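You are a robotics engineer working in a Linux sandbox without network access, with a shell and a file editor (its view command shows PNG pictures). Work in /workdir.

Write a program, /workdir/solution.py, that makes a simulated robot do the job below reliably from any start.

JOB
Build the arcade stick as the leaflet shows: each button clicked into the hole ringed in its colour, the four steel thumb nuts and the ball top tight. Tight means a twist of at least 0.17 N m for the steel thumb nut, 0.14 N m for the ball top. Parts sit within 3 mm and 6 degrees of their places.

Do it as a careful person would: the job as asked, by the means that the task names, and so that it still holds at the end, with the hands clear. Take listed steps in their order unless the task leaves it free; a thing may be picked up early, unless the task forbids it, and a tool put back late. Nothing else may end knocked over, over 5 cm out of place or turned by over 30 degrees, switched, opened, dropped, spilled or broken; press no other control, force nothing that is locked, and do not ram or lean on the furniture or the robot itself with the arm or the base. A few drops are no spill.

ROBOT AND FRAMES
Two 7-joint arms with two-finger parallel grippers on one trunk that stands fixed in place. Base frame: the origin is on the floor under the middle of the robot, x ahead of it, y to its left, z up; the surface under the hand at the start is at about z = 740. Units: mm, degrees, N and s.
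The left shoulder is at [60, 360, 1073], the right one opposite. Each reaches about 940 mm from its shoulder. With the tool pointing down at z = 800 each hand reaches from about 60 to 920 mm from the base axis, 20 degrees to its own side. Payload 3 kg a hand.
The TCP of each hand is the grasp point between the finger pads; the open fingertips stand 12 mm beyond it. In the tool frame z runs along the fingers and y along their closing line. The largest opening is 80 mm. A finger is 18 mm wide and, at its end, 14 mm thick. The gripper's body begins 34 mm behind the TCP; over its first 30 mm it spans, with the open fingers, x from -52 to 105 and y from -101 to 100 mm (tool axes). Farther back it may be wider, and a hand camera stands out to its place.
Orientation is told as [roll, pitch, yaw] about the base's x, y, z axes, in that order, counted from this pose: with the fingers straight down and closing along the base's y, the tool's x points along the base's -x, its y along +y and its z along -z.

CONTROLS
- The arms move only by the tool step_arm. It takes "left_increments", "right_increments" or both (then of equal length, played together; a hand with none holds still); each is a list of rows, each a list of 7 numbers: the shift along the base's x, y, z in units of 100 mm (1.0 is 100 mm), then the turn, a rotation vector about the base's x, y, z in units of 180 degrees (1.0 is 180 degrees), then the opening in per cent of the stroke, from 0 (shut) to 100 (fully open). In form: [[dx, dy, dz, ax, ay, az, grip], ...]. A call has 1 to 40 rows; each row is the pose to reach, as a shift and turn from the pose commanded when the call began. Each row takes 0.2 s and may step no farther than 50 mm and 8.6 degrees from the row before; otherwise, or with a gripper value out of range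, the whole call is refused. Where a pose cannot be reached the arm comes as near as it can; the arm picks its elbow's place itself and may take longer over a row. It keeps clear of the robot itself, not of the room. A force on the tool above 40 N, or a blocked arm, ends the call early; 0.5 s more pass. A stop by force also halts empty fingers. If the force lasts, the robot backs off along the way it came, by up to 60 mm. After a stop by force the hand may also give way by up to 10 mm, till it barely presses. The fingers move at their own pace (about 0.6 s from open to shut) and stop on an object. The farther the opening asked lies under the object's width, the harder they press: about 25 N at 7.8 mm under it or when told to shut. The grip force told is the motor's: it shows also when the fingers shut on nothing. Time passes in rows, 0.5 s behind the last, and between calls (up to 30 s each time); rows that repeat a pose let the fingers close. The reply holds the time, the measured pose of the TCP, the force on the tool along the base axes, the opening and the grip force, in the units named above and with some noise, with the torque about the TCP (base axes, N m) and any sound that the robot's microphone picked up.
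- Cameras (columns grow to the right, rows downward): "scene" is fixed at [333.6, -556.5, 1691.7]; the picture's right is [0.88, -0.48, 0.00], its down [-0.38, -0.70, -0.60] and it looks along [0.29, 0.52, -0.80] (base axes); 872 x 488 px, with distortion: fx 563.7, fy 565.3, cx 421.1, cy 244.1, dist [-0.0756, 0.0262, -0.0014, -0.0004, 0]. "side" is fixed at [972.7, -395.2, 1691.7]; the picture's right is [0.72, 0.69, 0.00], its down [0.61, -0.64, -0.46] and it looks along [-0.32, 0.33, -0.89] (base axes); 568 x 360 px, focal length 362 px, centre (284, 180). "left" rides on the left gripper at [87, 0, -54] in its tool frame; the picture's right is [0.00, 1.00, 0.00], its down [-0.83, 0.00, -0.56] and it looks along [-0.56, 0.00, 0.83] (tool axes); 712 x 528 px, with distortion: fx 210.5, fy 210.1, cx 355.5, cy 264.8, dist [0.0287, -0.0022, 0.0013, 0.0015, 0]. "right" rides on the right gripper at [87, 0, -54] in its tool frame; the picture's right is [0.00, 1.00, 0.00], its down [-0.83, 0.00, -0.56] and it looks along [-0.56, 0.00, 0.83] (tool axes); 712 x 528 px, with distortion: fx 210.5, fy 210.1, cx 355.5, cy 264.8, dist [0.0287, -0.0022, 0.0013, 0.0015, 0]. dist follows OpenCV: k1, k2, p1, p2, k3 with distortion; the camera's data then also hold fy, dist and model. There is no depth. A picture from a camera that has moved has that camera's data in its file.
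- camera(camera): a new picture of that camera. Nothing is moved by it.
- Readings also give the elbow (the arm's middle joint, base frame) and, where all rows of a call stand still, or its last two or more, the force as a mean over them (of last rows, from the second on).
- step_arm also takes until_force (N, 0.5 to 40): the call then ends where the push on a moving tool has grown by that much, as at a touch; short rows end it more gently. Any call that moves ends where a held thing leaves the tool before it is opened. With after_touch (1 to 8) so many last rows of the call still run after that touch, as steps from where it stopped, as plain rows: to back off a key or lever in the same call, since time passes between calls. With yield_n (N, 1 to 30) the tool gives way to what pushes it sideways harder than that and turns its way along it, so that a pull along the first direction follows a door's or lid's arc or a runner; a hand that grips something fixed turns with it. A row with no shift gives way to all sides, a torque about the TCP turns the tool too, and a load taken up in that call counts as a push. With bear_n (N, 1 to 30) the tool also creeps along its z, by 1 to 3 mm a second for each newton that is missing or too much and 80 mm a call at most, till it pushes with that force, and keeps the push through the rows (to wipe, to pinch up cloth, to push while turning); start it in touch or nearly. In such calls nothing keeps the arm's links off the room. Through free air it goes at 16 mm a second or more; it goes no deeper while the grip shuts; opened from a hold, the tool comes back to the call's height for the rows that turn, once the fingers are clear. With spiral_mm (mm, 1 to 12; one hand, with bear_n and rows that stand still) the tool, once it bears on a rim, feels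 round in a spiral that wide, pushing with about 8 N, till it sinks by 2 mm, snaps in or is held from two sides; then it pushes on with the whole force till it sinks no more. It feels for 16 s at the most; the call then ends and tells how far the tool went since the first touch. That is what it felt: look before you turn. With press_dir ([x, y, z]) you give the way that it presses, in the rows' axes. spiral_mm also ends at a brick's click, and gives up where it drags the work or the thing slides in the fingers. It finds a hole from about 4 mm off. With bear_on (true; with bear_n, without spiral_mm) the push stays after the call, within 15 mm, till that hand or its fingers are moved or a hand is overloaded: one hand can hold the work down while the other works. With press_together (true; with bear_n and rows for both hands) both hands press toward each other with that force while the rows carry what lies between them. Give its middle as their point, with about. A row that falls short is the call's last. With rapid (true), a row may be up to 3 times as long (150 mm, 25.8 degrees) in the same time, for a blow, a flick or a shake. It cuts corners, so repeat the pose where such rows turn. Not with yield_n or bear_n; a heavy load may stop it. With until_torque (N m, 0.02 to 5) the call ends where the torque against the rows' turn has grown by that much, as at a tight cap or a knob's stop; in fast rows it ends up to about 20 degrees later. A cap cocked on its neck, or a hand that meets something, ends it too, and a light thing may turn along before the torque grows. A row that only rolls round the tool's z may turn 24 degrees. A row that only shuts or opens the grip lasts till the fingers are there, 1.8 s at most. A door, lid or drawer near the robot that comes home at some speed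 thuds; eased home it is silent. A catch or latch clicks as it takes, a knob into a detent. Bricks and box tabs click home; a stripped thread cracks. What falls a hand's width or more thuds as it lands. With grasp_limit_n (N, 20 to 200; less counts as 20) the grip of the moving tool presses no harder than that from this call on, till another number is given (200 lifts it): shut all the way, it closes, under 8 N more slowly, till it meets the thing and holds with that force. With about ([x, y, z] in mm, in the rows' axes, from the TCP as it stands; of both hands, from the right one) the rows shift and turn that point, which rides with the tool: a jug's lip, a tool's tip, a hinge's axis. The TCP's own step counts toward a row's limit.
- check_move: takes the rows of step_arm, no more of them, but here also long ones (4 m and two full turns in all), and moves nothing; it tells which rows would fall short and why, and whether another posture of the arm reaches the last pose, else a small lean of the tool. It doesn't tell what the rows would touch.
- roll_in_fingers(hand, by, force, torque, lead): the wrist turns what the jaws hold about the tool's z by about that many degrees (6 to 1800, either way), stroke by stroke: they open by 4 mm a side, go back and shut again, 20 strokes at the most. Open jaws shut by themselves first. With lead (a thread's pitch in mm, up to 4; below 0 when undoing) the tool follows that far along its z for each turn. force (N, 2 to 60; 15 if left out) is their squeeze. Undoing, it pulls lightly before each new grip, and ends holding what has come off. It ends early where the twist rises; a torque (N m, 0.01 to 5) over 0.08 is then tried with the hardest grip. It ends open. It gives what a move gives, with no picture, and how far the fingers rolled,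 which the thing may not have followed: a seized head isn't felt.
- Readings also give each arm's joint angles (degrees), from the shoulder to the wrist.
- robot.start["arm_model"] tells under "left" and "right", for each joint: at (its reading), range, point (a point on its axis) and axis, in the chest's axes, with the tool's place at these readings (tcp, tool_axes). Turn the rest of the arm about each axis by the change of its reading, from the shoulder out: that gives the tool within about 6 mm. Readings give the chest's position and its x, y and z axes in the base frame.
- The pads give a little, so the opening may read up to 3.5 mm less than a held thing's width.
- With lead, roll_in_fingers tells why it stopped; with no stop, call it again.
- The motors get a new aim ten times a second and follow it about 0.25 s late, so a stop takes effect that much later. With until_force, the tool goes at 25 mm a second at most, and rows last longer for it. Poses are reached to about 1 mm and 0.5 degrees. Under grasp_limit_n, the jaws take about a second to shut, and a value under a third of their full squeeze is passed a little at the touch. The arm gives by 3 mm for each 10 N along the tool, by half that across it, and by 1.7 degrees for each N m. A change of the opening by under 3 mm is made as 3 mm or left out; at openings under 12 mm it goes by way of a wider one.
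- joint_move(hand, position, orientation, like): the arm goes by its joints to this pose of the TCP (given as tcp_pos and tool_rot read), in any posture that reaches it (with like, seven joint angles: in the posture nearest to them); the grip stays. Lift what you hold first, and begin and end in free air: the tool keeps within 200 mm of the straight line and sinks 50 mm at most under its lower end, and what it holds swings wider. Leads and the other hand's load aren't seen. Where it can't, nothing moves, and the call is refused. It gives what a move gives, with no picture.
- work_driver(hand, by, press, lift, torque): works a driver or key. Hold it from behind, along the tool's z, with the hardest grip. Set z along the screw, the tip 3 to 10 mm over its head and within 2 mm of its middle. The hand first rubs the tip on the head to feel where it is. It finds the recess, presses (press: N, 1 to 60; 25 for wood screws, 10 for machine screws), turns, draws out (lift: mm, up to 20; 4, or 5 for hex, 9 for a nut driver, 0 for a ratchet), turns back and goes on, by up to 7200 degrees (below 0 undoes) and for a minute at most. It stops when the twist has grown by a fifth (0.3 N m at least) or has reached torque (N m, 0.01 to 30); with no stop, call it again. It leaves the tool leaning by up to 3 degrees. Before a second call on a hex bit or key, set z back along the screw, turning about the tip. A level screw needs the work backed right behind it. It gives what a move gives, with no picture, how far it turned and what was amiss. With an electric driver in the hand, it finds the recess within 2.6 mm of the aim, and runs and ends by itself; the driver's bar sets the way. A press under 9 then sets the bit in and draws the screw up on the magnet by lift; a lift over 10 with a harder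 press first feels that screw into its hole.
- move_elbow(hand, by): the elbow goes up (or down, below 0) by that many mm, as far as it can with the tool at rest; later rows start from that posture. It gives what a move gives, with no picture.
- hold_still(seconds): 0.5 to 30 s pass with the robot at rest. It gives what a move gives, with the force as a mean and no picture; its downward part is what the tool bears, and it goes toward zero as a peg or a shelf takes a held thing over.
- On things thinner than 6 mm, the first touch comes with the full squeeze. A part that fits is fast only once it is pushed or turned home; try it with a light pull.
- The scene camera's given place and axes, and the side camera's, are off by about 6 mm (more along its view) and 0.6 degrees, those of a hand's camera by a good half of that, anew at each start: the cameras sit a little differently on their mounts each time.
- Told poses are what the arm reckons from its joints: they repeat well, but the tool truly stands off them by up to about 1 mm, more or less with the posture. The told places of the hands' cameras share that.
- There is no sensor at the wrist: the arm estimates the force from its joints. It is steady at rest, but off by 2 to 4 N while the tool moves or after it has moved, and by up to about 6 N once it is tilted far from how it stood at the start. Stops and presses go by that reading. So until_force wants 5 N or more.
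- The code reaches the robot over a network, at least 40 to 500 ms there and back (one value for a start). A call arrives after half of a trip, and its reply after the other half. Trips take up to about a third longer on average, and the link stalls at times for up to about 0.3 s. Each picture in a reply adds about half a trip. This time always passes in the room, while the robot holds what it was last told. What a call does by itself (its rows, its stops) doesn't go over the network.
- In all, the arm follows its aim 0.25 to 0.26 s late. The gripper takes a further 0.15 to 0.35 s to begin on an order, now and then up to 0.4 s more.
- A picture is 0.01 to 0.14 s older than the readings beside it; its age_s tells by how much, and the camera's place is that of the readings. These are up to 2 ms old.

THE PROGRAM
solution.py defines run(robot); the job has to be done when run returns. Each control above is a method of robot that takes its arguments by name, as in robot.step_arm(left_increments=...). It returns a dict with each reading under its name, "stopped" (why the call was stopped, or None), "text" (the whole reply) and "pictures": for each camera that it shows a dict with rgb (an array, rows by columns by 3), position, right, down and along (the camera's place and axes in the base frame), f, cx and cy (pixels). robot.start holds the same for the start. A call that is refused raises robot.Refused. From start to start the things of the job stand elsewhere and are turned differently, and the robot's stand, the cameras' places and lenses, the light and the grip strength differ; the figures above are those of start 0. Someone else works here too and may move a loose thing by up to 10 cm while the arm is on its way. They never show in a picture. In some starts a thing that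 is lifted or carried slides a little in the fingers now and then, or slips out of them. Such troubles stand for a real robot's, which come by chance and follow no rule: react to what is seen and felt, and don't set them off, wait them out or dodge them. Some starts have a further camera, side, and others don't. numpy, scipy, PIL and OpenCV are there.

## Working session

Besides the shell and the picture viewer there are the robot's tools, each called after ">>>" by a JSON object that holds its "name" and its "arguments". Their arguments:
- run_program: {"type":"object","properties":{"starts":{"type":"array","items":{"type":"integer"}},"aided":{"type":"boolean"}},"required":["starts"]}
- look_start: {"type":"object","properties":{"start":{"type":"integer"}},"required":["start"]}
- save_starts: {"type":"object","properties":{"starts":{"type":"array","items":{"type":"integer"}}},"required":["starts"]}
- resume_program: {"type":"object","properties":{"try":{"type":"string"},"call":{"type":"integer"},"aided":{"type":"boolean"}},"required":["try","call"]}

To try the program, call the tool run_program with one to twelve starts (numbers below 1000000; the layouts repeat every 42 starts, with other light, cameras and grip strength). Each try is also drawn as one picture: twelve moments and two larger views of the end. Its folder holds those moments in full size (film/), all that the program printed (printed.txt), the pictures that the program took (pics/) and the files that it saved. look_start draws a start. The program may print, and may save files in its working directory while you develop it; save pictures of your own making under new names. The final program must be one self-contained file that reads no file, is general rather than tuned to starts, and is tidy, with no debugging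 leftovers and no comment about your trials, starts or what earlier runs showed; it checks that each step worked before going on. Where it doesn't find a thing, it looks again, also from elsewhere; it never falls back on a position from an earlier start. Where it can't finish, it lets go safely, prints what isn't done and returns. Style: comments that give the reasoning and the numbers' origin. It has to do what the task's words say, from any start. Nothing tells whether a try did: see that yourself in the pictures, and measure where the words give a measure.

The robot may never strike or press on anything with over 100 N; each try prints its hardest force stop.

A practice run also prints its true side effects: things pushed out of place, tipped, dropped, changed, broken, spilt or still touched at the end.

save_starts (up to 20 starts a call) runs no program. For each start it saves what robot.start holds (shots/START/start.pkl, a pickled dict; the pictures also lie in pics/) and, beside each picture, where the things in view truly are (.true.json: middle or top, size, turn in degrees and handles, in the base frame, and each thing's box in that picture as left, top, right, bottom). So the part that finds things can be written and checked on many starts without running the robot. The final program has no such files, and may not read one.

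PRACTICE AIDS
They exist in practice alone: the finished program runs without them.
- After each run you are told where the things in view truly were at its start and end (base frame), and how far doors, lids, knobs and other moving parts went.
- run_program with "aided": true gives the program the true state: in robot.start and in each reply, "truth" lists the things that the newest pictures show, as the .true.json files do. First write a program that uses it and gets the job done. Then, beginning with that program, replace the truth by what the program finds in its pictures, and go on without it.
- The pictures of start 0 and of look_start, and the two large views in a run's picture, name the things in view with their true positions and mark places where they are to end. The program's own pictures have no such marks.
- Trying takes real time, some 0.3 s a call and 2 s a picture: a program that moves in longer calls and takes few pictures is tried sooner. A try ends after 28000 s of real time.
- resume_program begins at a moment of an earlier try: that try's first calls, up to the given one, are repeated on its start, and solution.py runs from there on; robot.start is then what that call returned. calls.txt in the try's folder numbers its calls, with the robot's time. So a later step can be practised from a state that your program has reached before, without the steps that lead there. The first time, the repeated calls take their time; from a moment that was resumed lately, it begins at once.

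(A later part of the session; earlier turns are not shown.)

```bash
cd /workdir/dev; cat src/d_find.py
```

```text
# ---------------------------------------------------------------- finding things

CELL = 2.0
MAP_X, MAP_Y = np.arange(200, 1080, CELL), np.arange(-660, 660, CELL)


class Plan:
    """What the views show of level slices over the table, cell by cell."""

    def __init__(self, views):
        self.views, self.slices = views, {}

    def slice(self, height):
        """The colour that each view sees at each cell; beyond 62 degrees from plumb it sees too poorly."""
        if height not in self.slices:
            layers = np.full((len(self.views), len(MAP_X), len(MAP_Y)), UNSEEN, np.uint8)
            cells = grid(MAP_X, MAP_Y, [TABLE_Z + height])
            for layer, view in zip(layers, self.views):
                near = np.linalg.norm(cells[:, :2] - view.eye[:2], axis=1) < 1.9 * (view.eye[2] - TABLE_Z - height)
                layer.ravel()[near] = view.colours_at(cells[near])
            self.slices[height] = layers
        return self.slices[height]

    def share(self, colours, heights):
        """Per cell, the share of sightings with one of these colours; a body fills all its heights."""
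        shares = []
        for height in heights:
            layers = self.slice(height)
            shares.append(np.isin(layers, colours).sum(0) / np.maximum((layers != UNSEEN).sum(0), 1))
        return np.min(shares, axis=0).astype(np.float32)


def spots(share, ground, length, width, count, last_y):
    """The places and yaws at which a rectangle (with no width: a disc) is filled in the map
    share, and has the map ground around it."""
    rim = float(np.clip(0.25 * length, 6, 14))
    half = int((math.hypot(length, width or 0) / 2 + 1.5 * rim) / CELL)
    x, y = np.meshgrid(*[np.arange(-half, half + 1) * CELL] * 2, indexing="ij")
    best, best_yaw = np.full(share.shape, -1, np.float32), np.zeros(share.shape, np.float32)
    for yaw in np.arange(0, 180, min(15.0, 900 / length)) if width else [0.0]:
        cos, sin = math.cos(math.radians(yaw)), math.sin(math.radians(yaw))
        beyond = (np.maximum(np.abs(x * cos + y * sin) - length / 2, np.abs(y * cos - x * sin) - width / 2)
                  if width else np.hypot(x, y) - length / 2)
        inner, outer = beyond < 0, (beyond > CELL) & (beyond < rim)
        match = cv2.filter2D(share, -1, inner / inner.sum()) * (0.1 + cv2.filter2D(ground, -1, outer / outer.sum()))
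        best_yaw[match > best] = yaw
        best = np.maximum(best, match)
    found, best[:, MAP_Y > last_y] = [], -1
    while len(found) < count and best.max() > 0.15:
        i, j = np.unravel_index(best.argmax(), best.shape)
        found.append((MAP_X[i], MAP_Y[j], float(best_yaw[i, j])))
        cv2.circle(best, (int(j), int(i)), int(0.6 * max(width or length, 22) / CELL), -1.0, -1)
    return found


def body_points(part):
    """Points whose hull is the part's coloured body."""
    length, width = part.kind.size
    if width:
        return carry(part.pose, grid([-length / 2, 0, length / 2], [-width / 2, 0, width / 2], part.kind.levels))
    return carry(part.pose, part.shape.cloud)


def best_views(views, part, others=()):
    """Up to three views that see the most of a part from nearest by."""
    points = body_points(part)
    points, ranked = points[::1 + len(points) // 40], []
    for view in views:
        seen = view.sees(points, others).mean()
        if seen > 0.4:
            ranked.append(((np.linalg.norm(view.eye - part.pose[:3, 3]) + gap(view.camera, part.pose)) / seen, view))
    ranked.sort(key=lambda pair: pair[0])
    return [view for cost, view in ranked[:3] if cost < 2 * ranked[0][0]]


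def colour_match(part, view, others):
    """How well the part's colour fills its outline in a view and ends there, from 0 to 1."""
    pixels = np.clip(view.project(body_points(part)), -2000, 2000)
    outside = np.ones(view.colours.shape, np.uint8)
    cv2.fillConvexPoly(outside, cv2.convexHull(np.round(16 * pixels).astype(np.int32)), 0, shift=4)
    away, depth = cv2.distanceTransform(outside, cv2.DIST_L2, 3), np.linalg.norm(part.pose[:3, 3] - view.eye)

    def colours_in(mask):
        rows, columns = (indices[::1 + mask.sum() // 1000] for indices in np.nonzero(mask))
        if others and len(rows):
            seen = view.sees(view.eye + depth * view.rays(np.stack([columns, rows], 1)), others)
            rows, columns = rows[seen], columns[seen]
        return view.colours[rows, columns]

    body = colours_in((cv2.dilate(outside, np.ones((3, 3))) == 0) & (view.colours != UNSEEN))
    around = colours_in((away > 2) & (away < 5) & (view.colours != UNSEEN))
    if len(body) < 12 or len(around) < 12:
        return 0.0
    main = part.kind.colours[0]
    filled = min(np.isin(body, part.kind.colours).mean(), 2.5 * np.mean(body == main))
    blends_in = any(other.kind in FLOORS and other.kind.colours[0] == main and other.covers(part.middle) for other in others)
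    return float(filled * (0.75 if blends_in else 1 - 0.6 * np.mean(around == main)))


def board_merit(views):
    """A function that rates poses of the board by the blue on it and beside it. Seen from the
    front its two sockets are not blue; its back is blue all over."""
    face, rim = grid(span(-37, 37, 7), span(-15, 15, 7), [1.7]), rectangle(-42, 42, -20, 20, 1.7)[0]
    sockets = np.concatenate([grid(span(-18, 18, 6), [-12.5], [10.7]), grid([13, 19], [5, 13], [11.7])])
    bare = np.min([solid.distance(face) for solid in BOARD.shape.solids[1:]], axis=0) > 2
    points, beside = np.concatenate([face, rim, sockets]), np.full(len(rim), -1 / len(rim))
    front = np.concatenate([bare / bare.sum(), beside, np.full(len(sockets), -0.4 / len(sockets))])
    back = np.concatenate([np.full(len(face), 1 / len(face)), beside, np.zeros(len(sockets))])
    maps = [cv2.GaussianBlur((view.colours == BLUE).astype(np.float32), (0, 0), 1.0) for view in views]

    def merit(turns, places):
        moved, total = points @ turns.transpose(0, 2, 1) + places[:, None], 0
        for view, blue in zip(views, maps):
            facing = np.sum((view.eye - places) * turns[:, :, 2], axis=1, keepdims=True) > 0
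            total += np.sum(view.sample(view.project(moved), blue) * np.where(facing, front, back), axis=1)
        return total
    return merit


def board_pose(place, views, fallen):
    """On the tray's rails the board lies any way round and askew by up to 35 degrees; after a fall
    it may lie anyhow. From each first guess, a cloud of random poses is drawn in on its best."""
    merit, chance, found = board_merit(views), np.random.default_rng(0), []
    rolls, askew, loose = (range(0, 360, 60), 180, 2) if fallen else ([0], 35, 1)
    for yaw, roll in itertools.product(range(0, 360, 45), rolls):
        middle, spread = np.array([*place, yaw, 0, roll]), np.diag([12.0, 12, 5 * loose, 15, 13 * loose, 13 * loose]) ** 2
        for _ in range(12):
            tries = chance.multivariate_normal(middle, spread, 400)
            tries[:, 4:] = np.clip(tries[:, 4:], [-askew, roll - askew], [askew, roll + askew])
            merits = merit(Rotation.from_euler("ZYX", tries[:, 3:], degrees=True).as_matrix(), tries[:, :3])
            best = tries[np.argsort(-merits)[:50]]
            middle, spread = best.mean(0), 1.3 * np.cov(best.T)
        found.append((merits.max(), *middle))
    _, x, y, z, yaw, pitch, roll = max(found)
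    return upright(x, y, z, yaw) @ turn(0, pitch, 0) @ turn(roll, 0, 0)


def examine(kind, pose, views, reach=6.0, others=()):
    """Fits a kind of part near a pose, and scores how much it looks like one."""
    views = best_views(views, Part(kind, pose), others)
    if not views:
        return Part(kind, pose, 0.0)
    toppled = tilt_of(pose) > 10
    tilts = (toppled or kind in (BOARD, WASHER)) and len(views) > 1     # these two may lie askew on the tray
    spread = (reach, reach, 8, 15, 15) if tilts else (reach, reach, 0.5, 0.1, 0.1)
    spread += (8 if kind.size[1] or toppled else 0,)
    pose = slide(kind.shape, pose, views, reach, others)
    if kind.size[1] or tilts:
        pose, _ = fit(kind.shape, pose, views, spread, 8, others)
    if kind is BOARD:       # its outline is the same after a half turn, its sockets are not
        both = np.array([pose, pose @ turn(0, 0, 180)])
        pose = both[board_merit(views)(both[:, :3, :3], both[:, :3, 3]).argmax()]
    part = Part(kind, fit(kind.shape, pose, views, spread, 3, others)[0])
    # The arm's own errors keep the views from agreeing to a pixel, so each is scored with some slack.
    edges = [fit(kind.shape, part.pose, [view], (0.7, 0.7, 0.7, 0.3, 0.3, 0.3), 2, others)[1] for view in views]
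    colours = [colour_match(part, view, others) for view in views]
    part.score = float(np.median(edges) * np.median(colours))
    return part


def last_y(known):
    """Beyond the panel's place, to the case's left, stands other people's work with boards of its own."""
    return next((part.pose[1, 3] + 430 for part in known if part.kind is CASE), math.inf)


def board_guesses(plan, known, fallen):
    heights = (*BOARD.feet, 25, 35, 45) if fallen else BOARD.feet
    blue = np.max([plan.share((BLUE,), [height]) for height in heights], axis=0)
    for x, y, _ in spots(blue, np.ones_like(blue), 70, 0, 3 + fallen, last_y(known)):   # two may be the blue buttons
        place = x, y, TABLE_Z + (22 if fallen else 12)
        views = best_views(plan.views, Part(BOARD, upright(*place)), [] if fallen else known)
        if views:
            yield board_pose(place, views, fallen)


def guesses(kind, plan, known):
    """Poses at which the plan has the colours and size of this kind of part, standing as it was laid out."""
    if kind is BOARD:
        yield from board_guesses(plan, known, False)
        return
    if kind is WASHER:      # on its peg it may hang at a slant, and half under the board
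        for tray, yaw in itertools.product([part for part in known if part.kind is TRAY], range(0, 360, 90)):
            yield tray.pose @ upright(*WASHER_PEG, yaw) @ shift(0, 0, -4) @ turn(15, 0, 0)
    for foot in kind.feet:
        levels = [foot + level for level in kind.levels]
        nearby = cv2.blur(plan.share(kind.colours[:1], levels[-1:]), (int(kind.size[0] / 8),) * 2)
        share = np.minimum(plan.share(kind.colours, levels), 3 * nearby)
        ground = np.max([plan.share((TABLE, WOOD)[:1 if kind is TRAY else 2], [level]) for level in levels], axis=0)
        for x, y, yaw in spots(share, ground, *kind.size, kind.count + (2 if kind.size[1] else 8), last_y(known)):
            pose = upright(x, y, TABLE_Z + foot, yaw)
            yield pose
            if kind in (CASE, PANEL, TRAY):
                yield pose @ turn(0, 0, 180)


def likely_tiles(kind, plan, known):
    """The tiles of 20 mm that show a kind's colour just over their floor, with that floor's height."""
    near_table = cv2.blur(plan.share((TABLE, WOOD), [0]), (40, 40)) > 0.3
    shows = functools.cache(lambda height: cv2.dilate(cv2.blur(plan.share(kind.colours, [height]), (4, 4)), np.ones((10, 10))))
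    for i, j in grid(np.arange(0, len(MAP_X), 10), np.arange(0, len(MAP_Y), 10)):
        x, y, floor = MAP_X[i], MAP_Y[j], floor_under(known, MAP_X[i], MAP_Y[j])
        height = 2 * round((floor - TABLE_Z + min(kind.levels[0], 10)) / 2)
        if (near_table[i, j] or floor > TABLE_Z) and y < last_y(known) and shows(height)[i, j] > 0.7:
            yield x, y, floor


def fallen_guesses(kind, plan, known):
    """Poses of a part that has fallen. On the panel a pale one hardly stands out by its colour, so
    each way that it can lie is slid over all likely tiles, and rated by its edges and its colour."""
    if kind is BOARD:
        return list(board_guesses(plan, known, True))
    lies = [kind.shape.laid(turn(0, 0, yaw) @ turn(tilt, 0, 0)) for tilt in kind.tilts
            for yaw in (range(0, 360, 24) if kind.size[1] or tilt % 180 else [0])]
    shifts, tries = grid(span(-10, 10, 1.7), span(-10, 10, 1.7), [0.0]), []
    body = kind.shape.cloud[::1 + len(kind.shape.cloud) // 30]
    for place in likely_tiles(kind, plan, known):
        screens = [part for part in known if part.kind in (CASE, PANEL)]
        views = best_views(plan.views, Part(kind, shift(*place)), screens)
        for pose in [shift(*place) @ lie for lie in lies] if len(views) > 1 else []:      # one view alone is easily fooled
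            strengths = np.hstack([edge_strengths(kind.shape, pose, view, shifts, across=1.0) for view in views])
            filled = np.isin([view.colours_at(carry(pose, body) + shifts[:, None]) for view in views], kind.colours)
            merit = strengths.sum(1) / (strengths.shape[1] + 30) * filled.mean((0, 2)) ** 2
            part = Part(kind, shift(*shifts[merit.argmax()]) @ pose, merit.max())
            if not any(coincide(part, other) for other in known):
                tries.append(part)
    return [part.pose for part in sorted(tries, key=lambda part: -part.score)[:30]]


def overlaps(part, other):
    """Whether two findings claim the same place. As laid out only the tray carries things, and the
    board may cover the washer."""
    if TRAY in (part.kind, other.kind) or {part.kind, other.kind} == {BOARD, WASHER}:
        return False
    return part.covers(other.pose[:3, 3]) or other.covers(part.pose[:3, 3])


def coincide(part, other):
    """Fallen parts may lie on any others but not in them, and what is seen on the leaflet is only a picture."""
    if other.kind is LEAFLET:
        return other.covers(part.middle)
    if other.kind in (*FLOORS, PANEL_REST):
        return False
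    nearest = np.linalg.norm(carry(other.pose, other.shape.cloud) - part.middle, axis=1).min()
    return nearest < 4 or np.linalg.norm(part.middle - other.middle) < 15


GOOD_SCORE = 0.4


def find_parts(views, kinds, known=(), fallen=False):
    """The best findings of these kinds, no more than the kit has, clear of the known parts."""
    plan, parts, clash = Plan(views), list(known), coincide if fallen else overlaps
    for group in ([CASE], [PANEL], [TRAY, BOARD], KINDS[4:]):       # first those that hide others
        screens, findings = [part for part in parts if part.kind in (CASE, PANEL, BOARD)], []
        for kind in [kind for kind in group if kind in kinds]:
            poses = [pose for pose in guesses(kind, plan, parts) if not any(overlaps(Part(kind, pose), other) for other in parts)]
            poses += fallen_guesses(kind, plan, parts) if fallen and kind not in FLOORS else []
            findings += [examine(kind, pose, views, 4 + kind.size[0] / 25, screens) for pose in poses]
        for part in sorted(findings, key=lambda part: -part.score):
            room = sum(other.kind is part.kind for other in parts) < part.kind.count
            if room and part.score > GOOD_SCORE and not any(clash(part, other) for other in parts):
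                parts.append(part)
    return parts[len(known):]


def find_leaflet(plan, case):
    """The leaflet faces the robot behind the case and leans back by 25 degrees. Its foot is the
    line with table before it and paper behind it."""
    foot = np.roll(plan.share((TABLE,), [0]), 2, axis=0) * np.roll(plan.share((PALE,), [0]), -2, axis=0)
    foot = cv2.blur(foot, (int(LEAFLET.size[1] / CELL), 3))
    foot[:, np.abs(MAP_Y - case.pose[1, 3]) > 150] = foot[MAP_X < case.pose[0, 3] + 100] = 0
    i, j = np.unravel_index(foot.argmax(), foot.shape)
    if foot[i, j] < 0.25:
        return None
    pose = shift(MAP_X[i], MAP_Y[j], TABLE_Z) @ turn(0, -65, 0) @ shift(150, 0, 0)
    views = [view for view in plan.views if view.eye[0] > MAP_X[i] - 350]
    return Part(LEAFLET, fit(LEAFLET.shape, slide(LEAFLET.shape, pose, views, 15), views, (3, 3, 0, 0, 0, 0.1))[0])


def calibrate(views, case):
    """The true place of a hand's camera in the tool's frame; its told place is several mm off.

    It is fitted to the finger pads and to the case, which lies level and at one spot in all the
    views. The unknowns: the scene's shift and turn in the tool's frame, the case's shift and
    yaw, and for each view the arm's own error.
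    """
    def pads(view):
        bare = view.from_tool()
        bare.fingers = Shape([])
        return pad_shape(view.opening), np.eye(4), bare

    # The fingers have several edges side by side, so all shifts are tried before any is refined.
    shifts = grid(*[span(-12, 12, 1)] * 3)
    best = sum(edge_strengths(*pads(view), shifts, across=1.2).sum(1) for view in views).argmax()
    mount = shift(*-shifts[best]) @ inverse(views[0].tool) @ views[0].camera
    for view in views:
        view.mount_at(mount)
    near = [view for view in views if gap(view.camera, case) < 260]
    case = slide(CASE.shape, case, near, 16)
    spread = np.array([3, 3, 3, 0.4, 0.4, 0.4, 8, 8, 1, 2] + [0.3, 0.3, 0.3, 0.1, 0.1, 0.1] * len(near))
    moved = 0 * spread
    for reach in (6, 5, 4, 3, 2, 2, 1.5, 1.5):
        blocks = [np.insert(edge_rows(*pads(view), reach, 0), [6] * (len(spread) - 6), 0, axis=1) for view in views]
        for k, view in enumerate(near):
            rows = edge_rows(CASE.shape, inverse(view.tool) @ case, view.from_tool(), reach, 0)
            shifts, turns = rows[:, :3] @ view.tool[:3, :3].T, rows[:, 3:6] @ view.tool[:3, :3].T
            yaws = turns[:, 2] + shifts @ np.cross(UP, (view.tool - case)[:3, 3]) * math.pi / 180
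            blocks.append(np.column_stack([rows[:, :6], shifts, yaws, np.kron(np.eye(len(near))[k], rows[:, :6]), rows[:, 6:]]))
        moved[10:] = 0
        step, _ = solve(np.vstack(blocks), spread, moved, reach)
        mount, moved = inverse(nudged(np.eye(4), step[:6])) @ mount, moved + step
        case = nudged(case, np.insert(step[6:10], 3, [0, 0]))
        for view in views:
            view.mount_at(mount)
    return mount
```

```bash
cd /workdir/dev; cat src/e_arm.py src/f_plan.py
```

```text
# ---------------------------------------------------------------- the arms

class Trouble(Exception):
    """Something did not work out; the text says what was seen or felt."""


class Missing(Trouble):
    """A part is not to be found or not to be had; another try would not help."""


DOWN = np.diag([-1.0, 1.0, -1.0, 1.0])      # the tool's axes when it points down with yaw 0
REACH = 714.0       # from the shoulder to the wrist, 2 mm short of a stretched arm
LOST = "the held thing left the tool"
YAW_PLAY = 152.0    # the last joint turns 164 degrees either way from its middle


def tool_pose(aim):
    """An aim is x, y, z, the lean about the base's x and y, and a yaw that counts whole turns."""
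    return shift(*aim[:3]) @ turn(aim[3], aim[4], 0) @ turn(0, 0, aim[5]) @ DOWN


def raised(pose, height):
    return shift(0, 0, height) @ pose


def at_height(pose, z):
    return raised(pose, z - pose[2, 3])


class Arm:
    def __init__(self, robot, name):
        self.robot, self.name, self.reply = robot, name, robot.start
        self.side = 1 if name == "left" else -1
        self.shoulder = np.array(robot.start["chest position"]) + [60, 360 * self.side, 0]
        self.aim, self.opening = self.aim_for(self.told()), float(self.read("grip_width"))
        self.mount = self.told_mount = inverse(self.told()) @ camera_pose(robot.start["pictures"][name])
        self.table_tint = None
        self.held = None        # the part in the fingers, with its pose in the tool's frame
        self.held_width = 0.0
        self.heard = ""         # the sounds since this was last cleared

    def read(self, key):
        return np.array(self.reply[f"{self.name}_{key}"], float)

    def told(self):
        pose = shift(*self.read("tcp_pos"))
        pose[:3, :3] = Rotation.from_euler("xyz", self.read("tool_rot"), degrees=True).as_matrix()
        return pose @ DOWN

    @property
    def pose(self):
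        return tool_pose(self.aim)

    def stretch(self, pose):
        """How far the wrist is from the shoulder: it lies 207 behind the TCP and 88 off the tool's axis."""
        x, y, z = (self.shoulder - pose[:3, 3]) @ pose[:3, :3]
        return math.hypot(math.hypot(x, y) - 88, z + 207)

    def twist(self, pose):
        """About how far the last joint is from the middle of its range. The forearm is taken to
        come from the shoulder's side, and to slope down the more the elbow is bent."""
        x, y, _ = (self.shoulder + UP * 2 * max(0, REACH - self.stretch(pose)) - pose[:3, 3]) @ pose[:3, :3]
        return wrap(math.degrees(math.atan2(y, x)) + 45 * self.side)

    def aim_for(self, pose):
        level, (x, y, _) = pose @ DOWN, pose[:3, 3] - self.shoulder
        lean = unit(np.array([-level[1, 2], level[0, 2]])) * tilt_of(level)
        wound = math.degrees(math.atan2(y, x)) - 45 * self.side + self.twist(pose)
        return np.array([*pose[:3, 3], *lean, wound + wrap(yaw_of(level) - wound)])

    def overreach(self, pose):
        """Below 0 where the arm should get there, and stays clear of where the other one is parked."""
        return max(self.stretch(pose) - REACH, abs(self.twist(pose)) - YAW_PLAY - 8, -250 - pose[1, 3] * self.side)

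    def can_follow(self, poses):
        """Asks the robot, which knows its joints' ends, whether a whole way is in reach."""
        aims = self.rows_to(poses, 40)
        steps = self.steps([(aim, self.opening) for aim in aims[::-1][::1 + len(aims) // 40][::-1]])
        return "every row is in reach" in self.robot.check_move(**steps)["text"]

    def drawn_in(self, pose, reach):
        """The pose, moved back along x until the arm stretches no farther than this."""
        while self.stretch(pose) > reach and pose[0, 3] > 300:
            pose = shift(-4, 0, 0) @ pose
        return pose

    def steps(self, rows):
        back = inverse(self.pose)
        steps = [[*(aim[:3] - self.aim[:3]) / 100, *rotvec_of(tool_pose(aim) @ back) / 180, opening / 0.8]
                 for aim, opening in rows]
        return {self.name + "_increments": np.array(steps).tolist()}

    def order(self, control, **arguments):
        try:
            self.reply = getattr(self.robot, control)(**arguments)
        except self.robot.Refused as refusal:
            raise Trouble(f"the robot refused: {refusal}") from refusal
        self.heard += f" {self.reply.get('heard', '')}"

    def play(self, rows, **guards):
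        """Plays (aim, opening) rows. Gives why they were cut short, or None."""
        for first in range(0, len(rows), 40):
            batch = rows[first:first + 40]
            self.order("step_arm", **self.steps(batch), **guards)
            self.aim, self.opening = batch[-1]
            why = self.reply["stopped"] or ("out of reach" if "out of reach" in self.reply["text"] else "")
            if why:
                self.aim = self.aim_for(self.told())
            if self.held and (LOST in why or self.read("grip_width") < self.held_width / 2):
                name, self.held = self.held.kind.name, None
                raise Trouble(f"the {name} has slipped out of the fingers")
            if why:
                return why
        return None

    def rows_to(self, poses, pace, start=None):
        """Rows of at most pace mm and 8.4 degrees."""
        rows, start = [], self.aim if start is None else start
        for end in map(self.aim_for, poses):
            way = end - start
            count = math.ceil(max(np.linalg.norm(way[:3]) / pace, (np.linalg.norm(way[3:5]) + abs(way[5])) / 8.4))
            rows += [start + way * (k + 1) / count for k in range(count)]
            start = end
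        return rows or [start]

    def move(self, *poses, opening=None, pace=40.0, rest=0):
        """Goes through free air by these poses, and stands still for rest rows."""
        aims = self.rows_to(poses, pace)
        why = self.play([(aim, self.opening if opening is None else opening) for aim in aims + aims[-1:] * rest])
        if why and LOST in why and len(poses) == 1:     # told late, of a part that was let go on purpose
            self.move(*poses, opening=opening, pace=pace, rest=rest)
        elif why:
            raise Trouble(f"the {self.name} arm was stopped on its way: {why}")

    def lift_elbow(self):
        """Near the shoulder the elbow swings aside and stays there, till a joint runs out of range."""
        if 45 < abs(self.read("joint angles")[2]) < 110:
            self.order("move_elbow", hand=self.name, by=200)

    def is_wound_up(self):
        """Passing its upright, the upper arm may go half round between the first and the third joint."""
        return max(np.abs(self.read("joint angles")[[0, 2]])) > 100

    def unwind(self):
        """Takes the posture nearest to the first one; the hand swings wide, so it needs free air."""
        self.order("joint_move", hand=self.name, position=self.read("tcp_pos").tolist(),
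                   orientation=self.read("tool_rot").tolist(), like=list(self.robot.start[f"{self.name}_joint angles"]))
        self.aim = self.aim_for(self.told())

    def settle(self, pose):
        """Goes to a pose and makes up for the last tenths of a millimetre, which friction leaves."""
        self.move(pose, pace=10, rest=1)
        if gap(self.told(), pose) > 0.25:
            self.aim[:2] = self.told()[:2, 3]
            self.move(pose, rest=1)

    def touch(self, pose, force=6.0, pace=1.0):
        """Goes toward a pose till it meets something. Gives how much of the way is left.

        The joints' friction alone sometimes stops it, so a stop counts only when it comes again.
        """
        before = math.inf
        while True:
            why = self.play([(aim, self.opening) for aim in self.rows_to([pose], pace)], until_force=force)
            left = float((pose[:3, 3] - self.told()[:3, 3]) @ pose[:3, 2])
            if not why or left < 1 or left > before - 0.7:
                return left
            before = left

    def grip(self, opening, **limit):
        """Moves the fingers alone, and gives the opening that they come to."""
        self.play([(self.aim, opening)] * 4, **limit)
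        return float(self.read("grip_width"))

    def feels_twist(self, twist):
        """Has the robot turn what is between the fingers. Gives whether that took this twist."""
        self.order("roll_in_fingers", hand=self.name, by=60, torque=twist, lead=PITCH, force=25)
        self.aim, self.opening = self.aim_for(self.told()), float(self.read("grip_width"))
        return "the twist at the wrist rose" in (self.reply["stopped"] or "")

    def look(self):
        picture = self.robot.camera(camera=self.name)["pictures"][self.name]
        tool = camera_pose(picture) @ inverse(self.told_mount)
        view = View(picture, tool, self.mount, float(self.read("grip_width")), self.table_tint)
        self.table_tint = view.table_tint
        return view


# ---------------------------------------------------------------- choosing grasps

ANY_YAW = tuple(range(0, 360, 15))
SOME_LEAN = tuple(range(-20, 21, 5))


@dataclasses.dataclass
class Grip:
    """A way to hold a part that lets it be set in."""
    place: tuple            # the TCP in the part's frame
    width: float            # what the shut fingers read
    opening: float          # the opening to go down with, and to let go
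    yaws: tuple = ANY_YAW
    leans: tuple = (0,)     # about the closing line, for reach or room

    def hold(self, yaw, lean):
        """The tool in the part's frame. It leans about a point 5 mm up the pads, and rises
        where a finger's corner would come down on what lies under the part."""
        x, y, z = self.place
        angle, floor = math.radians(abs(lean)), min(z - TIP, 3)
        pivot = max(z - TIP + 5, floor + 5 * math.cos(angle) + 9 * math.sin(angle))
        return upright(x, y, pivot, yaw) @ turn(0, lean, 0) @ shift(0, 0, TIP - 5) @ DOWN


GRIPS = {
    # The board is too thin for a sure hold, so it is taken by its long connector: at the ends, or at the sides.
    BOARD: [Grip((0, -14.5, 15), 43.2, 54, (90, 270), SOME_LEAN), Grip((-5, -12.5, 15), 6.3, 18, (0, 180), SOME_LEAN)],
    LEVER: [Grip((0, 0, 62), 8.8, 26, leans=SOME_LEAN)],
    # The web between two holes at the panel's middle: off its rest, or off the table.
    PANEL: [Grip((0.85, -5.25, z), 20, 32, (58, 238)) for z in (4, 12.6)],
    NUT: [Grip((0, 0, 13.2), 21.3, 32)],
    # Held by its plunger, a button is pushed home by the fingertips on its flange.
    SMALL_BUTTON: [Grip((0, 0, 37), 18, 25)],
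    **{kind: [Grip((0, 0, 37), 23.2, 30)] for kind in BUTTONS.values()},
    SLEEVE: [Grip((0, 0, 32), 12.8, 24, leans=SOME_LEAN)],
    WASHER: [Grip((0, 0, 9), 36.4, 48, leans=SOME_LEAN), Grip((0, 0, 12), 36.4, 48)],   # off its peg, or off the table
    BALL: [Grip((0, 0, 19.7), 31.9, 44)],
}

# The gripper's rounded body in four steps, the block on its back, the camera in two, and the wrist.
HAND = [Box(-15, 15, -93, 93, -100, -34), Box(-18, 18, -102, 102, -100, -38), Box(-24, 24, -104, 104, -100, -48),
        Box(-32, 32, -104, 104, -100, -64), Box(-53, 0, -21, 21, -100, -45), Box(74, 98, -16, 16, -100, -49),
        Box(0, 106, -16, 16, -130, -58), Box(-80, 80, -80, 80, -300, -100)]
LEAST_ROOM = 2.0        # twice the usual error of a found part
MOST_DROP = 4.0         # a part may be let go this far over the table, where the fingertips reach below it
BARRED = 100.0          # a cost that no usable grasp comes near


def skyline(parts):
    """The highest point of these parts over every 2 mm cell: all that a hand from above can meet."""
    points = np.concatenate([carry(part.pose, part.shape.cloud) for part in parts])
    points = points[np.argsort(-points[:, 2])]
    return points[np.unique(np.round(points[:, :2] / 2) @ [1, 10000], return_index=True)[1]]


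def corners(tool, boxes):
    return carry(tool, np.concatenate([box.corners for box in boxes]))


def lowest(tool, boxes):
    return corners(tool, boxes)[:, 2].min()


def alike(pose, other):
    return gap(pose, other) < 25 and np.linalg.norm(rotvec_of(inverse(other) @ pose)) < 25


def room(tool, opening, obstacles):
    """The least gap between the gripper and the table or obstacles, up to 25 mm.

    The fingertips may come right down to what lies under them. The body is given 3 mm extra,
    since the things that it passes over are known less well.
    """
    fingers, local = finger_boxes(opening), carry(inverse(tool), obstacles)
    local = local[(local[:, 2] < TIP + 0.3) & (np.abs(local[:, :2]).max(1) < 131)]
    near = local[(np.abs(local[:, 0]) < 34) & (np.abs(local[:, 1]) < opening / 2 + 52)]
    high = local[local[:, 2] < -6]
    return min(*(box.distance(near).min(initial=25) for box in fingers),
               *(box.distance(high).min(initial=28) - 3 for box in HAND),
               lowest(tool, HAND) - TABLE_Z, 10 * (lowest(tool, fingers) - TABLE_Z + 0.5))


def pinch(cloud, tool):
    """What the fingers get hold of when they shut on a cloud of points with the tool about here.

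    Gives the tool centred on it, the width, and a flaw that is 0 for a square hold at the
    pads' middle and 3 or more where the thing might squirt out or be missed.
    """
    local = carry(inverse(tool), cloud)
    swept = local[(np.abs(local[:, 0]) < 10.5) & (local[:, 2] > -6.5) & (local[:, 2] < TIP + 1)]
    sure = swept[(np.abs(swept[:, 0]) < 7.5) & (swept[:, 2] > -3.5) & (swept[:, 2] < TIP - 2.5)]
    if len(sure) < 2 or np.ptp(sure[:, 1]) < 5:
        return tool, 0.0, math.inf
    low, high = sure[:, 1].min(), sure[:, 1].max()
    sides = [sure[np.abs(sure[:, 1] - face) < 1][:, ::2] for face in (low, high)]       # where each pad touches
    askew = np.linalg.norm(sides[0][:, None] - sides[1], axis=2).min() / (high - low)
    astray = max(np.linalg.norm(side.mean(0) - [0, 3]) for side in sides)
    flaw = 8 * askew + (np.ptp(swept[:, 1]) - (high - low)) + (astray / 5) ** 2
    return tool @ shift(0, (low + high) / 2, 0), high - low, flaw


# Which way is up in the tool's frame, for the leans and rolls with which a part may be put down.
UPS = np.array([turn(roll, 0, 0)[:3, :3] @ turn(0, lean, 0)[:3, :3] @ -UP
                for lean in range(-60, 61, 5) for roll in range(-20, 21, 5)])


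def best_lie(shape, hold, opening):
    """How a part that is held so is best laid on the plane z = 0, and at what cost. It should
    stand, or fall on its foot when let go; where the hand can't turn that far, it comes nearer to that."""
    ups = np.vstack([UP, UPS @ hold[:3, :3].T])
    floor = (shape.cloud @ ups.T).min(0)
    body, tips = ((corners(hold, boxes) @ ups.T).min(0) - floor for boxes in (HAND, finger_boxes(opening)))
    tilts, slants = (np.degrees(np.arccos(np.clip(ups @ axis, -1, 1))) for axis in (UP, -hold[:3, 2]))
    costs = (np.where(tilts < shape.steady, 5 * tilts / shape.steady, 10 + tilts / 10) + slants / 20
             + np.maximum(-tips, 0) / 2 + BARRED * ((tips < -MOST_DROP) | (body < 6)))
    best = costs.argmin()
    return shape.laid(turn(*unit(np.cross(ups[best], UP)) * tilts[best])), costs[best]


@dataclasses.dataclass
class Grasp:
    cost: float
    arm: Arm
    part: Part
    hold: np.ndarray        # the tool in the part's frame
    width: float
    opening: float
    mounts: bool            # a Grip; other grasps only take the part to a better spot
    lie: np.ndarray         # how the part is put down, in the frame of its place
    target: np.ndarray = None

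    @property
    def tool(self):
        return self.part.pose @ self.hold

    @property
    def standoff(self):
        """How far back along its z the tool has the fingertips 10 mm clear of the part."""
        local = carry(inverse(self.hold), self.part.shape.cloud)
        return TIP + 10 - local[np.abs(local[:, 0]) < 15, 2].min()


class Planner:
    """Rates ways to take a part by reach and room. shunned: tool poses at which a grasp has failed."""

    def __init__(self, arms, part, others, shunned, way_out=np.eye(4)):
        self.arms, self.part, self.shunned, self.way_out = arms, part, shunned, way_out
        self.obstacles, self.known = skyline(others), {}
        self.nearby = self.obstacles[np.linalg.norm(self.obstacles - part.pose[:3, 3], axis=1) < 220]

    def cost(self, arm, tool, opening, obstacles):
        """Under BARRED where the pose will do; beyond that it still tells how much is amiss."""
        amiss = arm.overreach(tool)
        if amiss > 12:
            return math.inf
        space, stretch, twist = room(tool, opening, obstacles), arm.stretch(tool), abs(arm.twist(tool))
        amiss = max(amiss, 0) + max(LEAST_ROOM - space, 0)
        return (10 / max(space, LEAST_ROOM) + max(0, stretch - 660) / 30 + 0.3 * (twist / YAW_PLAY) ** 4
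                + max(0, twist - 135) / 10 + (BARRED + amiss) * (amiss > 0))

    def rated(self, arm, hold, width, opening, extra, lie=None):
        tool = self.part.pose @ hold
        cost = self.cost(arm, tool, opening, self.nearby) + extra + 3 * sum(alike(tool, bad) for bad in self.shunned)
        if cost < BARRED and gap(self.way_out, np.eye(4)) > 0:
            cost += self.cost(arm, self.way_out @ tool, width + 2, self.nearby)
        return Grasp(cost, arm, self.part, hold, width, opening, lie is None, np.eye(4) if lie is None else lie)

    def grips(self):
        for (rank, grip), arm in itertools.product(enumerate(GRIPS[self.part.kind]), self.arms):
            for yaw, lean in itertools.product(grip.yaws, grip.leans):
                yield self.rated(arm, grip.hold(yaw, lean), grip.width, grip.opening, rank + abs(lean) / 6)

    def pinches(self):
        """Any hold will do to set a part aside. Holds are drawn at random, and the best are varied.

        A hold is the pads' middle, and the hand's yaw, its lean about the closing line and its roll.
        """
        chance, cloud = np.random.default_rng(len(self.shunned)), carry(self.part.pose, self.part.shape.cloud)
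        back, tried = inverse(self.part.pose), []

        def rate(draw):
            tool = upright(*draw[:4]) @ turn(0, draw[4], 0) @ turn(draw[5], 0, 0) @ shift(0, 0, 3) @ DOWN
            arms = [arm for arm in self.arms if arm.overreach(tool) < 30]
            tool, width, flaw = pinch(cloud, tool) if arms else (tool, 0, math.inf)
            if flaw < 8 and width < 68:
                lie, extra = best_lie(self.part.shape, back @ tool, round(width + 9))
                extra += (flaw + BARRED * (flaw > 3) + abs(draw[4]) / 20 + abs(draw[5]) / 6
                          + np.linalg.norm(tool[:2, 3] - cloud[:, :2].mean(0)) / 25)
                tried.extend((self.rated(arm, back @ tool, width - 0.8, round(width + 9), extra, lie), draw) for arm in arms)

        for _ in range(5000):
            rate(np.array([*chance.choice(cloud) + chance.normal(0, 2, 3), chance.uniform(0, 360),
                           chance.uniform(-50, 55), chance.normal(0, 12)]))
        for scale in (1, 1, 0.7, 0.7, 0.4, 0.4):
            for _, draw in sorted(tried, key=lambda pair: pair[0].cost)[:40] * 6:
                rate(draw + scale * chance.normal(0, [2, 2, 1.5, 6, 5, 4]))
        return [grasp for grasp, _ in tried]

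    def errands(self, grasps, places):
        """The best of these grasps, each with the two targets that suit its arm best."""
        for grasp in sorted(grasps, key=lambda grasp: grasp.cost)[:80]:
            # A part that is set aside has to end otherwise than it lay, or nothing is gained.
            targets = [target for target in (place @ grasp.lie for place in places)
                       if grasp.cost < BARRED and (grasp.mounts or not alike(target, self.part.pose))]
            for more, k in sorted((self.end_cost(grasp, target @ grasp.hold), k) for k, target in enumerate(targets))[:2]:
                if more < BARRED:
                    yield dataclasses.replace(grasp, cost=grasp.cost + more, target=targets[k])

    def end_cost(self, grasp, tool):
        drop = min(MOST_DROP, max(0, TABLE_Z - lowest(tool, finger_boxes(grasp.opening))))
        key = grasp.arm.name, grasp.opening, (np.round(tool, 2) + 0.0).tobytes()
            self.known[key] = self.cost(grasp.arm, raised(tool, drop), grasp.opening, self.obstacles) + drop / 2

    def has_way(self, grasp):
        """Whether the hand also has room on its way down to the part, up with it and down to the target."""
        ways = [grasp.tool @ shift(0, 0, -grasp.standoff * share) for share in (0.5, 1)]
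        ways += [raised(end, z) for end in (ways[1], self.way_out @ grasp.tool, grasp.target @ grasp.hold) for z in (12, 25, 50)]
        return all(room(tool, grasp.opening, self.obstacles) >= LEAST_ROOM for tool in ways)
```

```bash
cd /workdir/dev; cat src/g_bench.py
```

```text
# ---------------------------------------------------------------- handling things on the bench

TRAVEL_Z = TABLE_Z + 150    # a carried lever clears the studs, and a carried sleeve the lever
SMALL_PARTS = 35            # none of them stands higher, wherever it has been moved
PEER_Z = TABLE_Z + 110      # the empty fingertips clear the lever's tip by 11 mm

# Where the hands look from, counted from the case: the small parts lie to its right. Each begins
# over bare table, which gives its camera the tint that all colours are judged against.
LOOKS = {"right": [(-220, -100), (-220, -370), (0, -370), (170, -330), (130, -110), (0, -20)],
         "left": [(-220, 130), (20, 290), (130, 130), (20, 20)]}
SWEEPS = [(-20, -60, 150, 90), (-70, 40, 150, 170), (0, 0, 170, 0)]     # later looks: shift, height and yaw


class Bench:
    """What stands where, and how to see, fetch and put down things without touching others."""

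    def __init__(self, robot):
        self.robot = robot
        self.arms = [Arm(robot, "right"), Arm(robot, "left")]
        self.built = []         # the case, and the parts that are in it
        self.fixtures = []      # leaflet, tray and the panel's rest
        self.loose = []
        self.shunned = []
        self.upset = False      # whether anything may have fallen
        self.bare = None        # the map of bare table
        self.turning_x = math.inf       # up to here a hand may turn freely before the leaflet
        self.at_work = None
        self.sweeps = itertools.cycle(SWEEPS)

    # ------------------------------------------------------------ getting about

    def park(self, arm):
        self.route(arm, upright(330, 560 * arm.side, TABLE_Z + 340) @ DOWN, 80)
        if arm.is_wound_up():
            arm.unwind()

    def hand_over_to(self, arm):
        """One arm works at a time; the other waits far out on its own side."""
        if self.at_work not in (None, arm):
            self.park(self.at_work)
        self.at_work = arm

    def travel(self, arm, pose, opening=None):
        self.hand_over_to(arm)
        self.route(arm, pose, opening)

    def detour(self, arm, start, goal):
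        """Stops before the case that keep a load from being over it, where it could fall in, for longer than need be."""
        case, (first, last) = self.built[0].pose, (arm.aim_for(end) for end in (start, goal))
        ends = carry(inverse(case), [first[:3], last[:3]])
        lane = [np.array([x, -110, ends[0, 2]]) for x in (-170, np.clip(ends[1, 0], -170, 170), 170)]

        def cost(stops):
            points = np.concatenate([np.linspace(*leg, 30) for leg in itertools.pairwise([ends[0], *stops, ends[1]])])
            return np.linalg.norm(np.diff(points, axis=0), axis=1) @ (1 + 4 * np.all(np.abs(points[1:, :2]) < (150, 88), axis=1))

        stops = min((stops for count in range(3) for stops in itertools.permutations(lane, count)), key=cost)
        gone = np.cumsum(np.linalg.norm(np.diff([ends[0], *stops, ends[1]], axis=0), axis=1))
        return [tool_pose([*carry(case, stop), *(first + (last - first) * far / gone[-1])[3:]]) for stop, far in zip(stops, gone)]

    def way(self, arm, start, goal, laden=False):
        """Up, back from the leaflet and from the end of the reach, across, out and down."""
        ends = [at_height(end, max(end[2, 3], TRAVEL_Z)) for end in (start, goal)]
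        reach = REACH - (14 if max(tilt_of(end @ DOWN) for end in ends) < 3 else 110)
        inner = [arm.drawn_in(shift(min(0, self.turning_x - end[0, 3]), 0, 0) @ end, reach) for end in ends]
        inner[1:1] = [arm.drawn_in(stop, reach) for stop in self.detour(arm, *inner)] if laden else []
        return [arm.drawn_in(ends[0], REACH), *inner, arm.drawn_in(ends[1], REACH), goal]

    def free_height(self, arm, tool, obstacles):
        """How high the TCP has to be to travel here. A load is kept low, so that it can't fall far."""
        if arm.held is None:
            return TRAVEL_Z
        load = carry(tool @ arm.held.pose, arm.held.shape.cloud)
        low, high = load.min(0), load.max(0)
        under = np.all((obstacles > low - 15)[:, :2] & (obstacles < high + 15)[:, :2], axis=1)
        z = tool[2, 3] - low[2] + obstacles[under, 2].max(initial=TABLE_Z + SMALL_PARTS) + 10
        while z < TRAVEL_Z and room(at_height(tool, z), arm.held_width + 2, obstacles) < 8:
            z += 8
        return min(z, TRAVEL_Z)

    def route(self, arm, pose, opening):
        obstacles = skyline(self.others(None)) if arm.held else None
        climb = min(25, self.free_height(arm, arm.pose, obstacles) - arm.aim[2])
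        if climb > 1:       # gently out from between things, with the fingers as they are
            arm.move(raised(arm.pose, climb), pace=8)
        arm.lift_elbow()
        way = self.way(arm, arm.pose, pose, arm.held is not None)
        if arm.held:
            tools = [at_height(arm.pose, TRAVEL_Z)]
            tools += map(tool_pose, arm.rows_to(way[:-1], 24, arm.aim_for(tools[0])))
            heights = maximum_filter1d([self.free_height(arm, tool, obstacles) for tool in tools], 3)
            way = [*map(at_height, tools, heights), pose]
        arm.move(*way, opening=opening, pace=25 if arm.held else 40, rest=1)

    def peer(self, arm, tool, z, opening=None):
        """A picture from as nearly over a tool's pose as there is room: the camera rides 87 mm before the TCP."""
        obstacles, way = skyline(self.fixtures), unit(tool[:2, 0])
        for back in (87, 65, 45, 0):
            pose = at_height(shift(*-back * way, 0) @ tool, z)
            if arm.held:
                pose = at_height(pose, max(z, self.free_height(arm, pose, skyline(self.others(None)))))
            if back == 0 or (arm.overreach(pose) < 0 and room(pose, 80, obstacles) > 8):
                self.travel(arm, arm.drawn_in(pose, REACH), opening)
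                return arm.look()

    # ------------------------------------------------------------ finding things

    def look_from(self, arm, x, y, height, yaw, opening=79):
        pose = arm.drawn_in(upright(max(x, 370), y, TABLE_Z + height, yaw) @ DOWN, REACH - 14)
        twist = arm.twist(pose)
        self.travel(arm, pose @ turn(0, 0, twist - np.clip(twist, -135, 135)), opening)
        return arm.look()

    def find_case(self):
        views = []
        for y in (-80, 120, -280):
            views += [self.look_from(self.arms[0], x, y, 190, 0) for x in (420, 580)]
            found = find_parts(views, [CASE])
            if found:
                return found[0]
        raise Trouble("no case is to be seen")

    def survey(self):
        """The first look round: finds the case, trues up both cameras on it and maps the bench."""
        for arm in self.arms:
            self.park(arm)
        case, views = self.find_case(), []
        x, y = case.pose[:2, 3]
        for arm in self.arms:
            openings = itertools.cycle((12, 46, 79))    # the pads tell most when seen at several openings
            level = [self.look_from(arm, x + dx, y + dy, 180, 0, next(openings)) for dx, dy in LOOKS[arm.name]]
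            turned = [self.look_from(arm, x + dx, y + dy * arm.side, 140, yaw * arm.side, next(openings))
                      for dx, dy, yaw in ((-30, 40, 50), (-30, 40, -80), (70, 90, -165))]   # the last is over the tray
            arm.mount = calibrate(turned + level, case.pose)
            views += turned + level
        self.built = [examine(CASE, case.pose, views)]
        plan = Plan(views)
        leaflet = find_leaflet(plan, self.built[0])
        if leaflet is None:
            raise Trouble("the leaflet is not to be seen, so the room behind the case is unknown")
        self.fixtures, self.bare = [leaflet], plan.share((TABLE,), [0]) > 0.5
        self.turning_x = carry(leaflet.pose, [-150, 0, 0])[0] - 45
        self.take_stock(views)
        if self.missing():
            self.search()

    def take_stock(self, views):
        """Forgets the loose parts that these views show to be gone, and adds those that they show."""
        for part in list(self.loose):
            screens, near = self.screens(part), [view for view in views if gap(view.camera, part.pose) < 180]
            if best_views(near, part, screens) and examine(part.kind, part.pose, near, 3, screens).score < GOOD_SCORE / 2:
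                self.loose.remove(part)
        for part in find_parts(views, self.missing() + [TRAY] * (not self.known(TRAY)), self.others(None), self.upset):
            (self.fixtures if part.kind is TRAY else self.loose).append(part)

    def missing(self):
        return [kind for kind in KINDS if kind is not TRAY and kind.count > sum(part.kind is kind for part in self.others(None))]

    def seek(self, arm, x, y):
        """Looks from three sides at a place where something may have fallen, and farther if it isn't there."""
        self.upset = True
        self.take_stock([self.look_from(arm, min(x, self.turning_x), y, 140, yaw * arm.side) for yaw in (60, -45, -150)])
        if self.missing():
            self.search()

    def search(self):
        """Looks over the whole bench anew, from other places and sides each time."""
        (x, y), (dx, dy, height, yaw) = self.built[0].pose[:2, 3], next(self.sweeps)
        self.take_stock([self.look_from(arm, x + u + dx, y + v - dy * arm.side, height, -yaw * arm.side)
                         for arm in self.arms for u, v in LOOKS[arm.name]])

    def stock(self, kind):
        for sweeps_left in range(len(SWEEPS), -1, -1):
            parts = [part for part in self.loose if part.kind is kind]
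            if parts:
                return parts
            if sweeps_left:
                self.search()
                self.upset = True
        raise Missing(f"no loose {kind.name} is to be seen")

    def others(self, part):
        return [other for other in self.built + self.fixtures + self.loose if other is not part]

    def screens(self, part):
        """The things near a part that may hide some of it."""
        return [other for other in self.others(part) if other.kind not in (TRAY, LEAFLET, PANEL_REST)
                and gap(other.pose, part.pose) < 70 + (other.kind.size[0] + part.kind.size[0]) / 2]

    def follow(self, part, views, reach):
        """Brings a loose part's pose up to date from close pictures. Gives whether it is about where it was."""
        seen = examine(part.kind, part.pose, views, reach, self.screens(part))
        if seen.score < 0.3:
            self.loose.remove(part)
            self.loose += find_parts(views, [part.kind], self.others(None))
            return False
        moved, part.pose = carry(inverse(part.pose) @ seen.pose, part.shape.cloud) - part.shape.cloud, seen.pose
        return np.linalg.norm(moved, axis=1).max() < 6

    # ------------------------------------------------------------ picking up and putting down

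    def best_grasp(self, parts, targets=None, ignored=()):
        """The cheapest grasp that gets one of these parts to one of the targets, or with none to a free spot."""
        errands = []
        for part in parts:
            others = [other for other in self.others(part) if other not in ignored]
            planner = Planner(self.arms, part, others, self.shunned, self.way_out(part))
            found = (planner.errands(planner.grips(), targets) if targets
                     else planner.errands(planner.pinches(), self.free_places(part)))
            errands += [(grasp, planner) for grasp in found]
        errands.sort(key=lambda pair: pair[0].cost + 0.3 * (pair[0].arm is not self.at_work))
        for count, grasp in enumerate(grasp for grasp, planner in errands if planner.has_way(grasp)):
            arm, end = grasp.arm, raised(grasp.target @ grasp.hold, 4)
            self.hand_over_to(arm)
            if count == 2 or arm.is_wound_up():     # the posture that the arm is in may be what hinders it
                self.park(arm)
            if arm.can_follow(self.way(arm, arm.pose, grasp.tool) + self.way(arm, grasp.tool, end, True)):
                return grasp
        return None

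    def free_places(self, part):
        """The roomiest piece of bare table before the case, where both arms reach, at twelve yaws."""
        obstacles, (x, y) = skyline(self.others(part))[::3, :2], self.built[0].pose[:2, 3]
        spots = grid(x + span(-230, -150, 20), span(-200, 200, 20))
        margin = cv2.distanceTransform(self.bare.astype(np.uint8), cv2.DIST_L2, 3) * CELL
        cells = np.round((spots - [MAP_X[0], MAP_Y[0]]) / CELL).astype(int)
        free = np.minimum(margin[tuple(cells.T)] + 30, [np.linalg.norm(obstacles - spot, axis=1).min() for spot in spots])
        spot = spots[np.argmax(np.minimum(free, 120) - 0.1 * np.abs(spots[:, 1]))]
        return [upright(*spot, TABLE_Z, yaw) for yaw in range(0, 360, 30)]

    def known(self, kind):
        return next((part for part in self.others(None) if part.kind is kind), None)

    def way_out(self, part):
        """The level shift that draws the board clear of the washer, which a straight lift might fling off."""
        tray, washer = self.known(TRAY), self.known(WASHER)
        if part.kind is not BOARD or not (tray or washer):
            return np.eye(4)
        peg = (washer.pose[:3, 3] if washer else carry(tray.pose, WASHER_PEG))[:2]
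        cloud, way = carry(part.pose, part.shape.cloud)[:, :2], unit(part.pose[:2, 3] - peg)
        return next(shift(*far * way, 0) for far in itertools.count(0, 6)
                    if np.linalg.norm(cloud + far * way - peg, axis=1).min() > 21)

    def next_grasp(self, kind, targets):
        """A grasp that mounts a part; else one that sets it aside, or first what is in its way."""
        parts = self.stock(kind)
        # One that has toppled or lies on the case comes first: it might roll off, or be in the way.
        parts = [part for part in parts if tilt_of(part.pose) > 10 or self.built[0].covers(part.middle)] or parts
        grasp = self.best_grasp(parts, targets)
        for part in parts:
            grasp = grasp or self.best_grasp([part])
        if grasp is None:
            wish = self.best_grasp(parts[:1], ignored=self.loose)
            if wish:
                grasp = self.best_grasp([min((other for other in self.loose if other is not wish.part),
                                             key=lambda other: room(wish.tool, wish.opening, skyline([other])))])
        if grasp is None:
            raise Missing(f"there is no way to grasp the {kind.name}")
        return grasp

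    def fetch(self, kind, targets):
        """Takes up a part so that it can be set in at one of the targets. Gives the grasp."""
        for _ in range(8):
            grasp = self.next_grasp(kind, targets)
            if self.pick(grasp):
                if grasp.mounts:
                    return grasp
                self.put_down(grasp.arm, grasp.target @ grasp.hold, grasp.opening)
        raise Trouble(f"the {kind.name} can't be got into a good grip")

    def pick(self, grasp):
        """Gives False, with the hand empty, where the part isn't as the grasp was planned for."""
        arm, part, planned = grasp.arm, grasp.part, grasp.tool
        steep = tilt_of(planned @ DOWN) > 25      # leaning so far, the camera would look past the part
        views = [self.peer(arm, upright(*planned[:3, 3], yaw_of(planned @ DOWN)) @ DOWN if steep else planned, PEER_Z, grasp.opening)]
        if not self.follow(part, views, 8):
            return False
        # The second picture, from just over the part, crosses the first and so fixes its height too.
        standoff = shift(0, 0, -grasp.standoff)
        over = shift(*grasp.tool[:3, 3] - planned[:3, 3]) @ planned @ standoff
        arm.move(arm.drawn_in(at_height(over, max(PEER_Z, over[2, 3])), REACH), over, pace=20, rest=2)
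        views.append(arm.look())
        if not self.follow(part, views, 2):
            return False
        # A pinch keeps the slant that was checked for room; a grip has to match the part's.
        tool = grasp.tool if grasp.mounts else shift(*grasp.tool[:3, 3] - planned[:3, 3]) @ planned
        width = self.clasp(grasp, tool)
        self.loose.remove(part)
        view = arm.look()
        arm.held, arm.held_width = Part(part.kind, inverse(view.tool) @ part.pose), width
        if grasp.mounts:
            arm.held.pose[1, 3] = inverse(grasp.hold)[1, 3]     # the fingers have drawn it to their middle
            self.fit_held(arm, view, (1, 0.4, 0.1, 0.1, 0.1, 2 if part.kind.size[1] else 0), 6 if part.kind is PANEL else 3)
        if gap(self.way_out(part), np.eye(4)) > 0:
            arm.move(raised(self.way_out(part) @ arm.pose, 1), pace=3)
        return True

    def clasp(self, grasp, tool):
        """Goes the last stretch along the fingers and shuts them. Gives their width."""
        arm, name = grasp.arm, grasp.part.kind.name
        self.shunned.append(tool)
        arm.settle(tool @ shift(0, 0, -grasp.standoff))
        if arm.touch(tool, pace=2) > 3:
            raise Trouble(f"the fingers met something on their way down to the {name}")
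        width = arm.grip(0)
        if abs(width - grasp.width) > (2 if grasp.mounts else 3.5):
            raise Trouble(f"the fingers read {width:.1f} mm on the {name}")
        self.shunned.pop()
        return width

    def fit_held(self, arm, view, spread, reach=3):
        held = arm.held
        held.pose, held.score = fit(held.shape, held.pose, [view.from_tool()], spread, reach)

    def let_go(self, arm, opening):
        part, arm.held = Part(arm.held.kind, arm.told() @ arm.held.pose), None
        arm.move(at_height(arm.pose, arm.told()[2, 3] + 0.5), opening=opening, rest=3)
        return part

    def put_down(self, arm, tool, opening, foot=TABLE_Z):
        self.travel(arm, raised(tool, 45))
        arm.move(raised(tool, 16), pace=8)
        arm.touch(raised(tool, -8))
        part = self.let_go(arm, opening)
        if tilt_of(part.pose) < 15:
            self.loose.append(Part(part.kind, upright(*part.pose[:2, 3], foot, yaw_of(part.pose))))
        else:
            self.seek(arm, *part.middle[:2])

    def unload(self, arm):
        """Empties the hand without harm: the panel goes back on its rest, anything else to a free spot."""
        rest = self.known(PANEL_REST)
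        if arm.held is None:
            arm.grip(min(80, max(arm.opening, float(arm.read("grip_width")) + 8)))
        elif arm.held.kind is PANEL and rest:
            self.fixtures.remove(rest)
            self.put_down(arm, rest.pose @ inverse(arm.held.pose), arm.held_width + 10, rest.pose[2, 3])
        else:
            hold, opening = inverse(arm.held.pose), round(arm.held_width + 10)
            lie, _ = best_lie(arm.held.shape, hold, opening)
            tools = [place @ lie @ hold for place in self.free_places(arm.held)]
            self.put_down(arm, min(tools, key=lambda tool: abs(arm.twist(tool))), opening)
```

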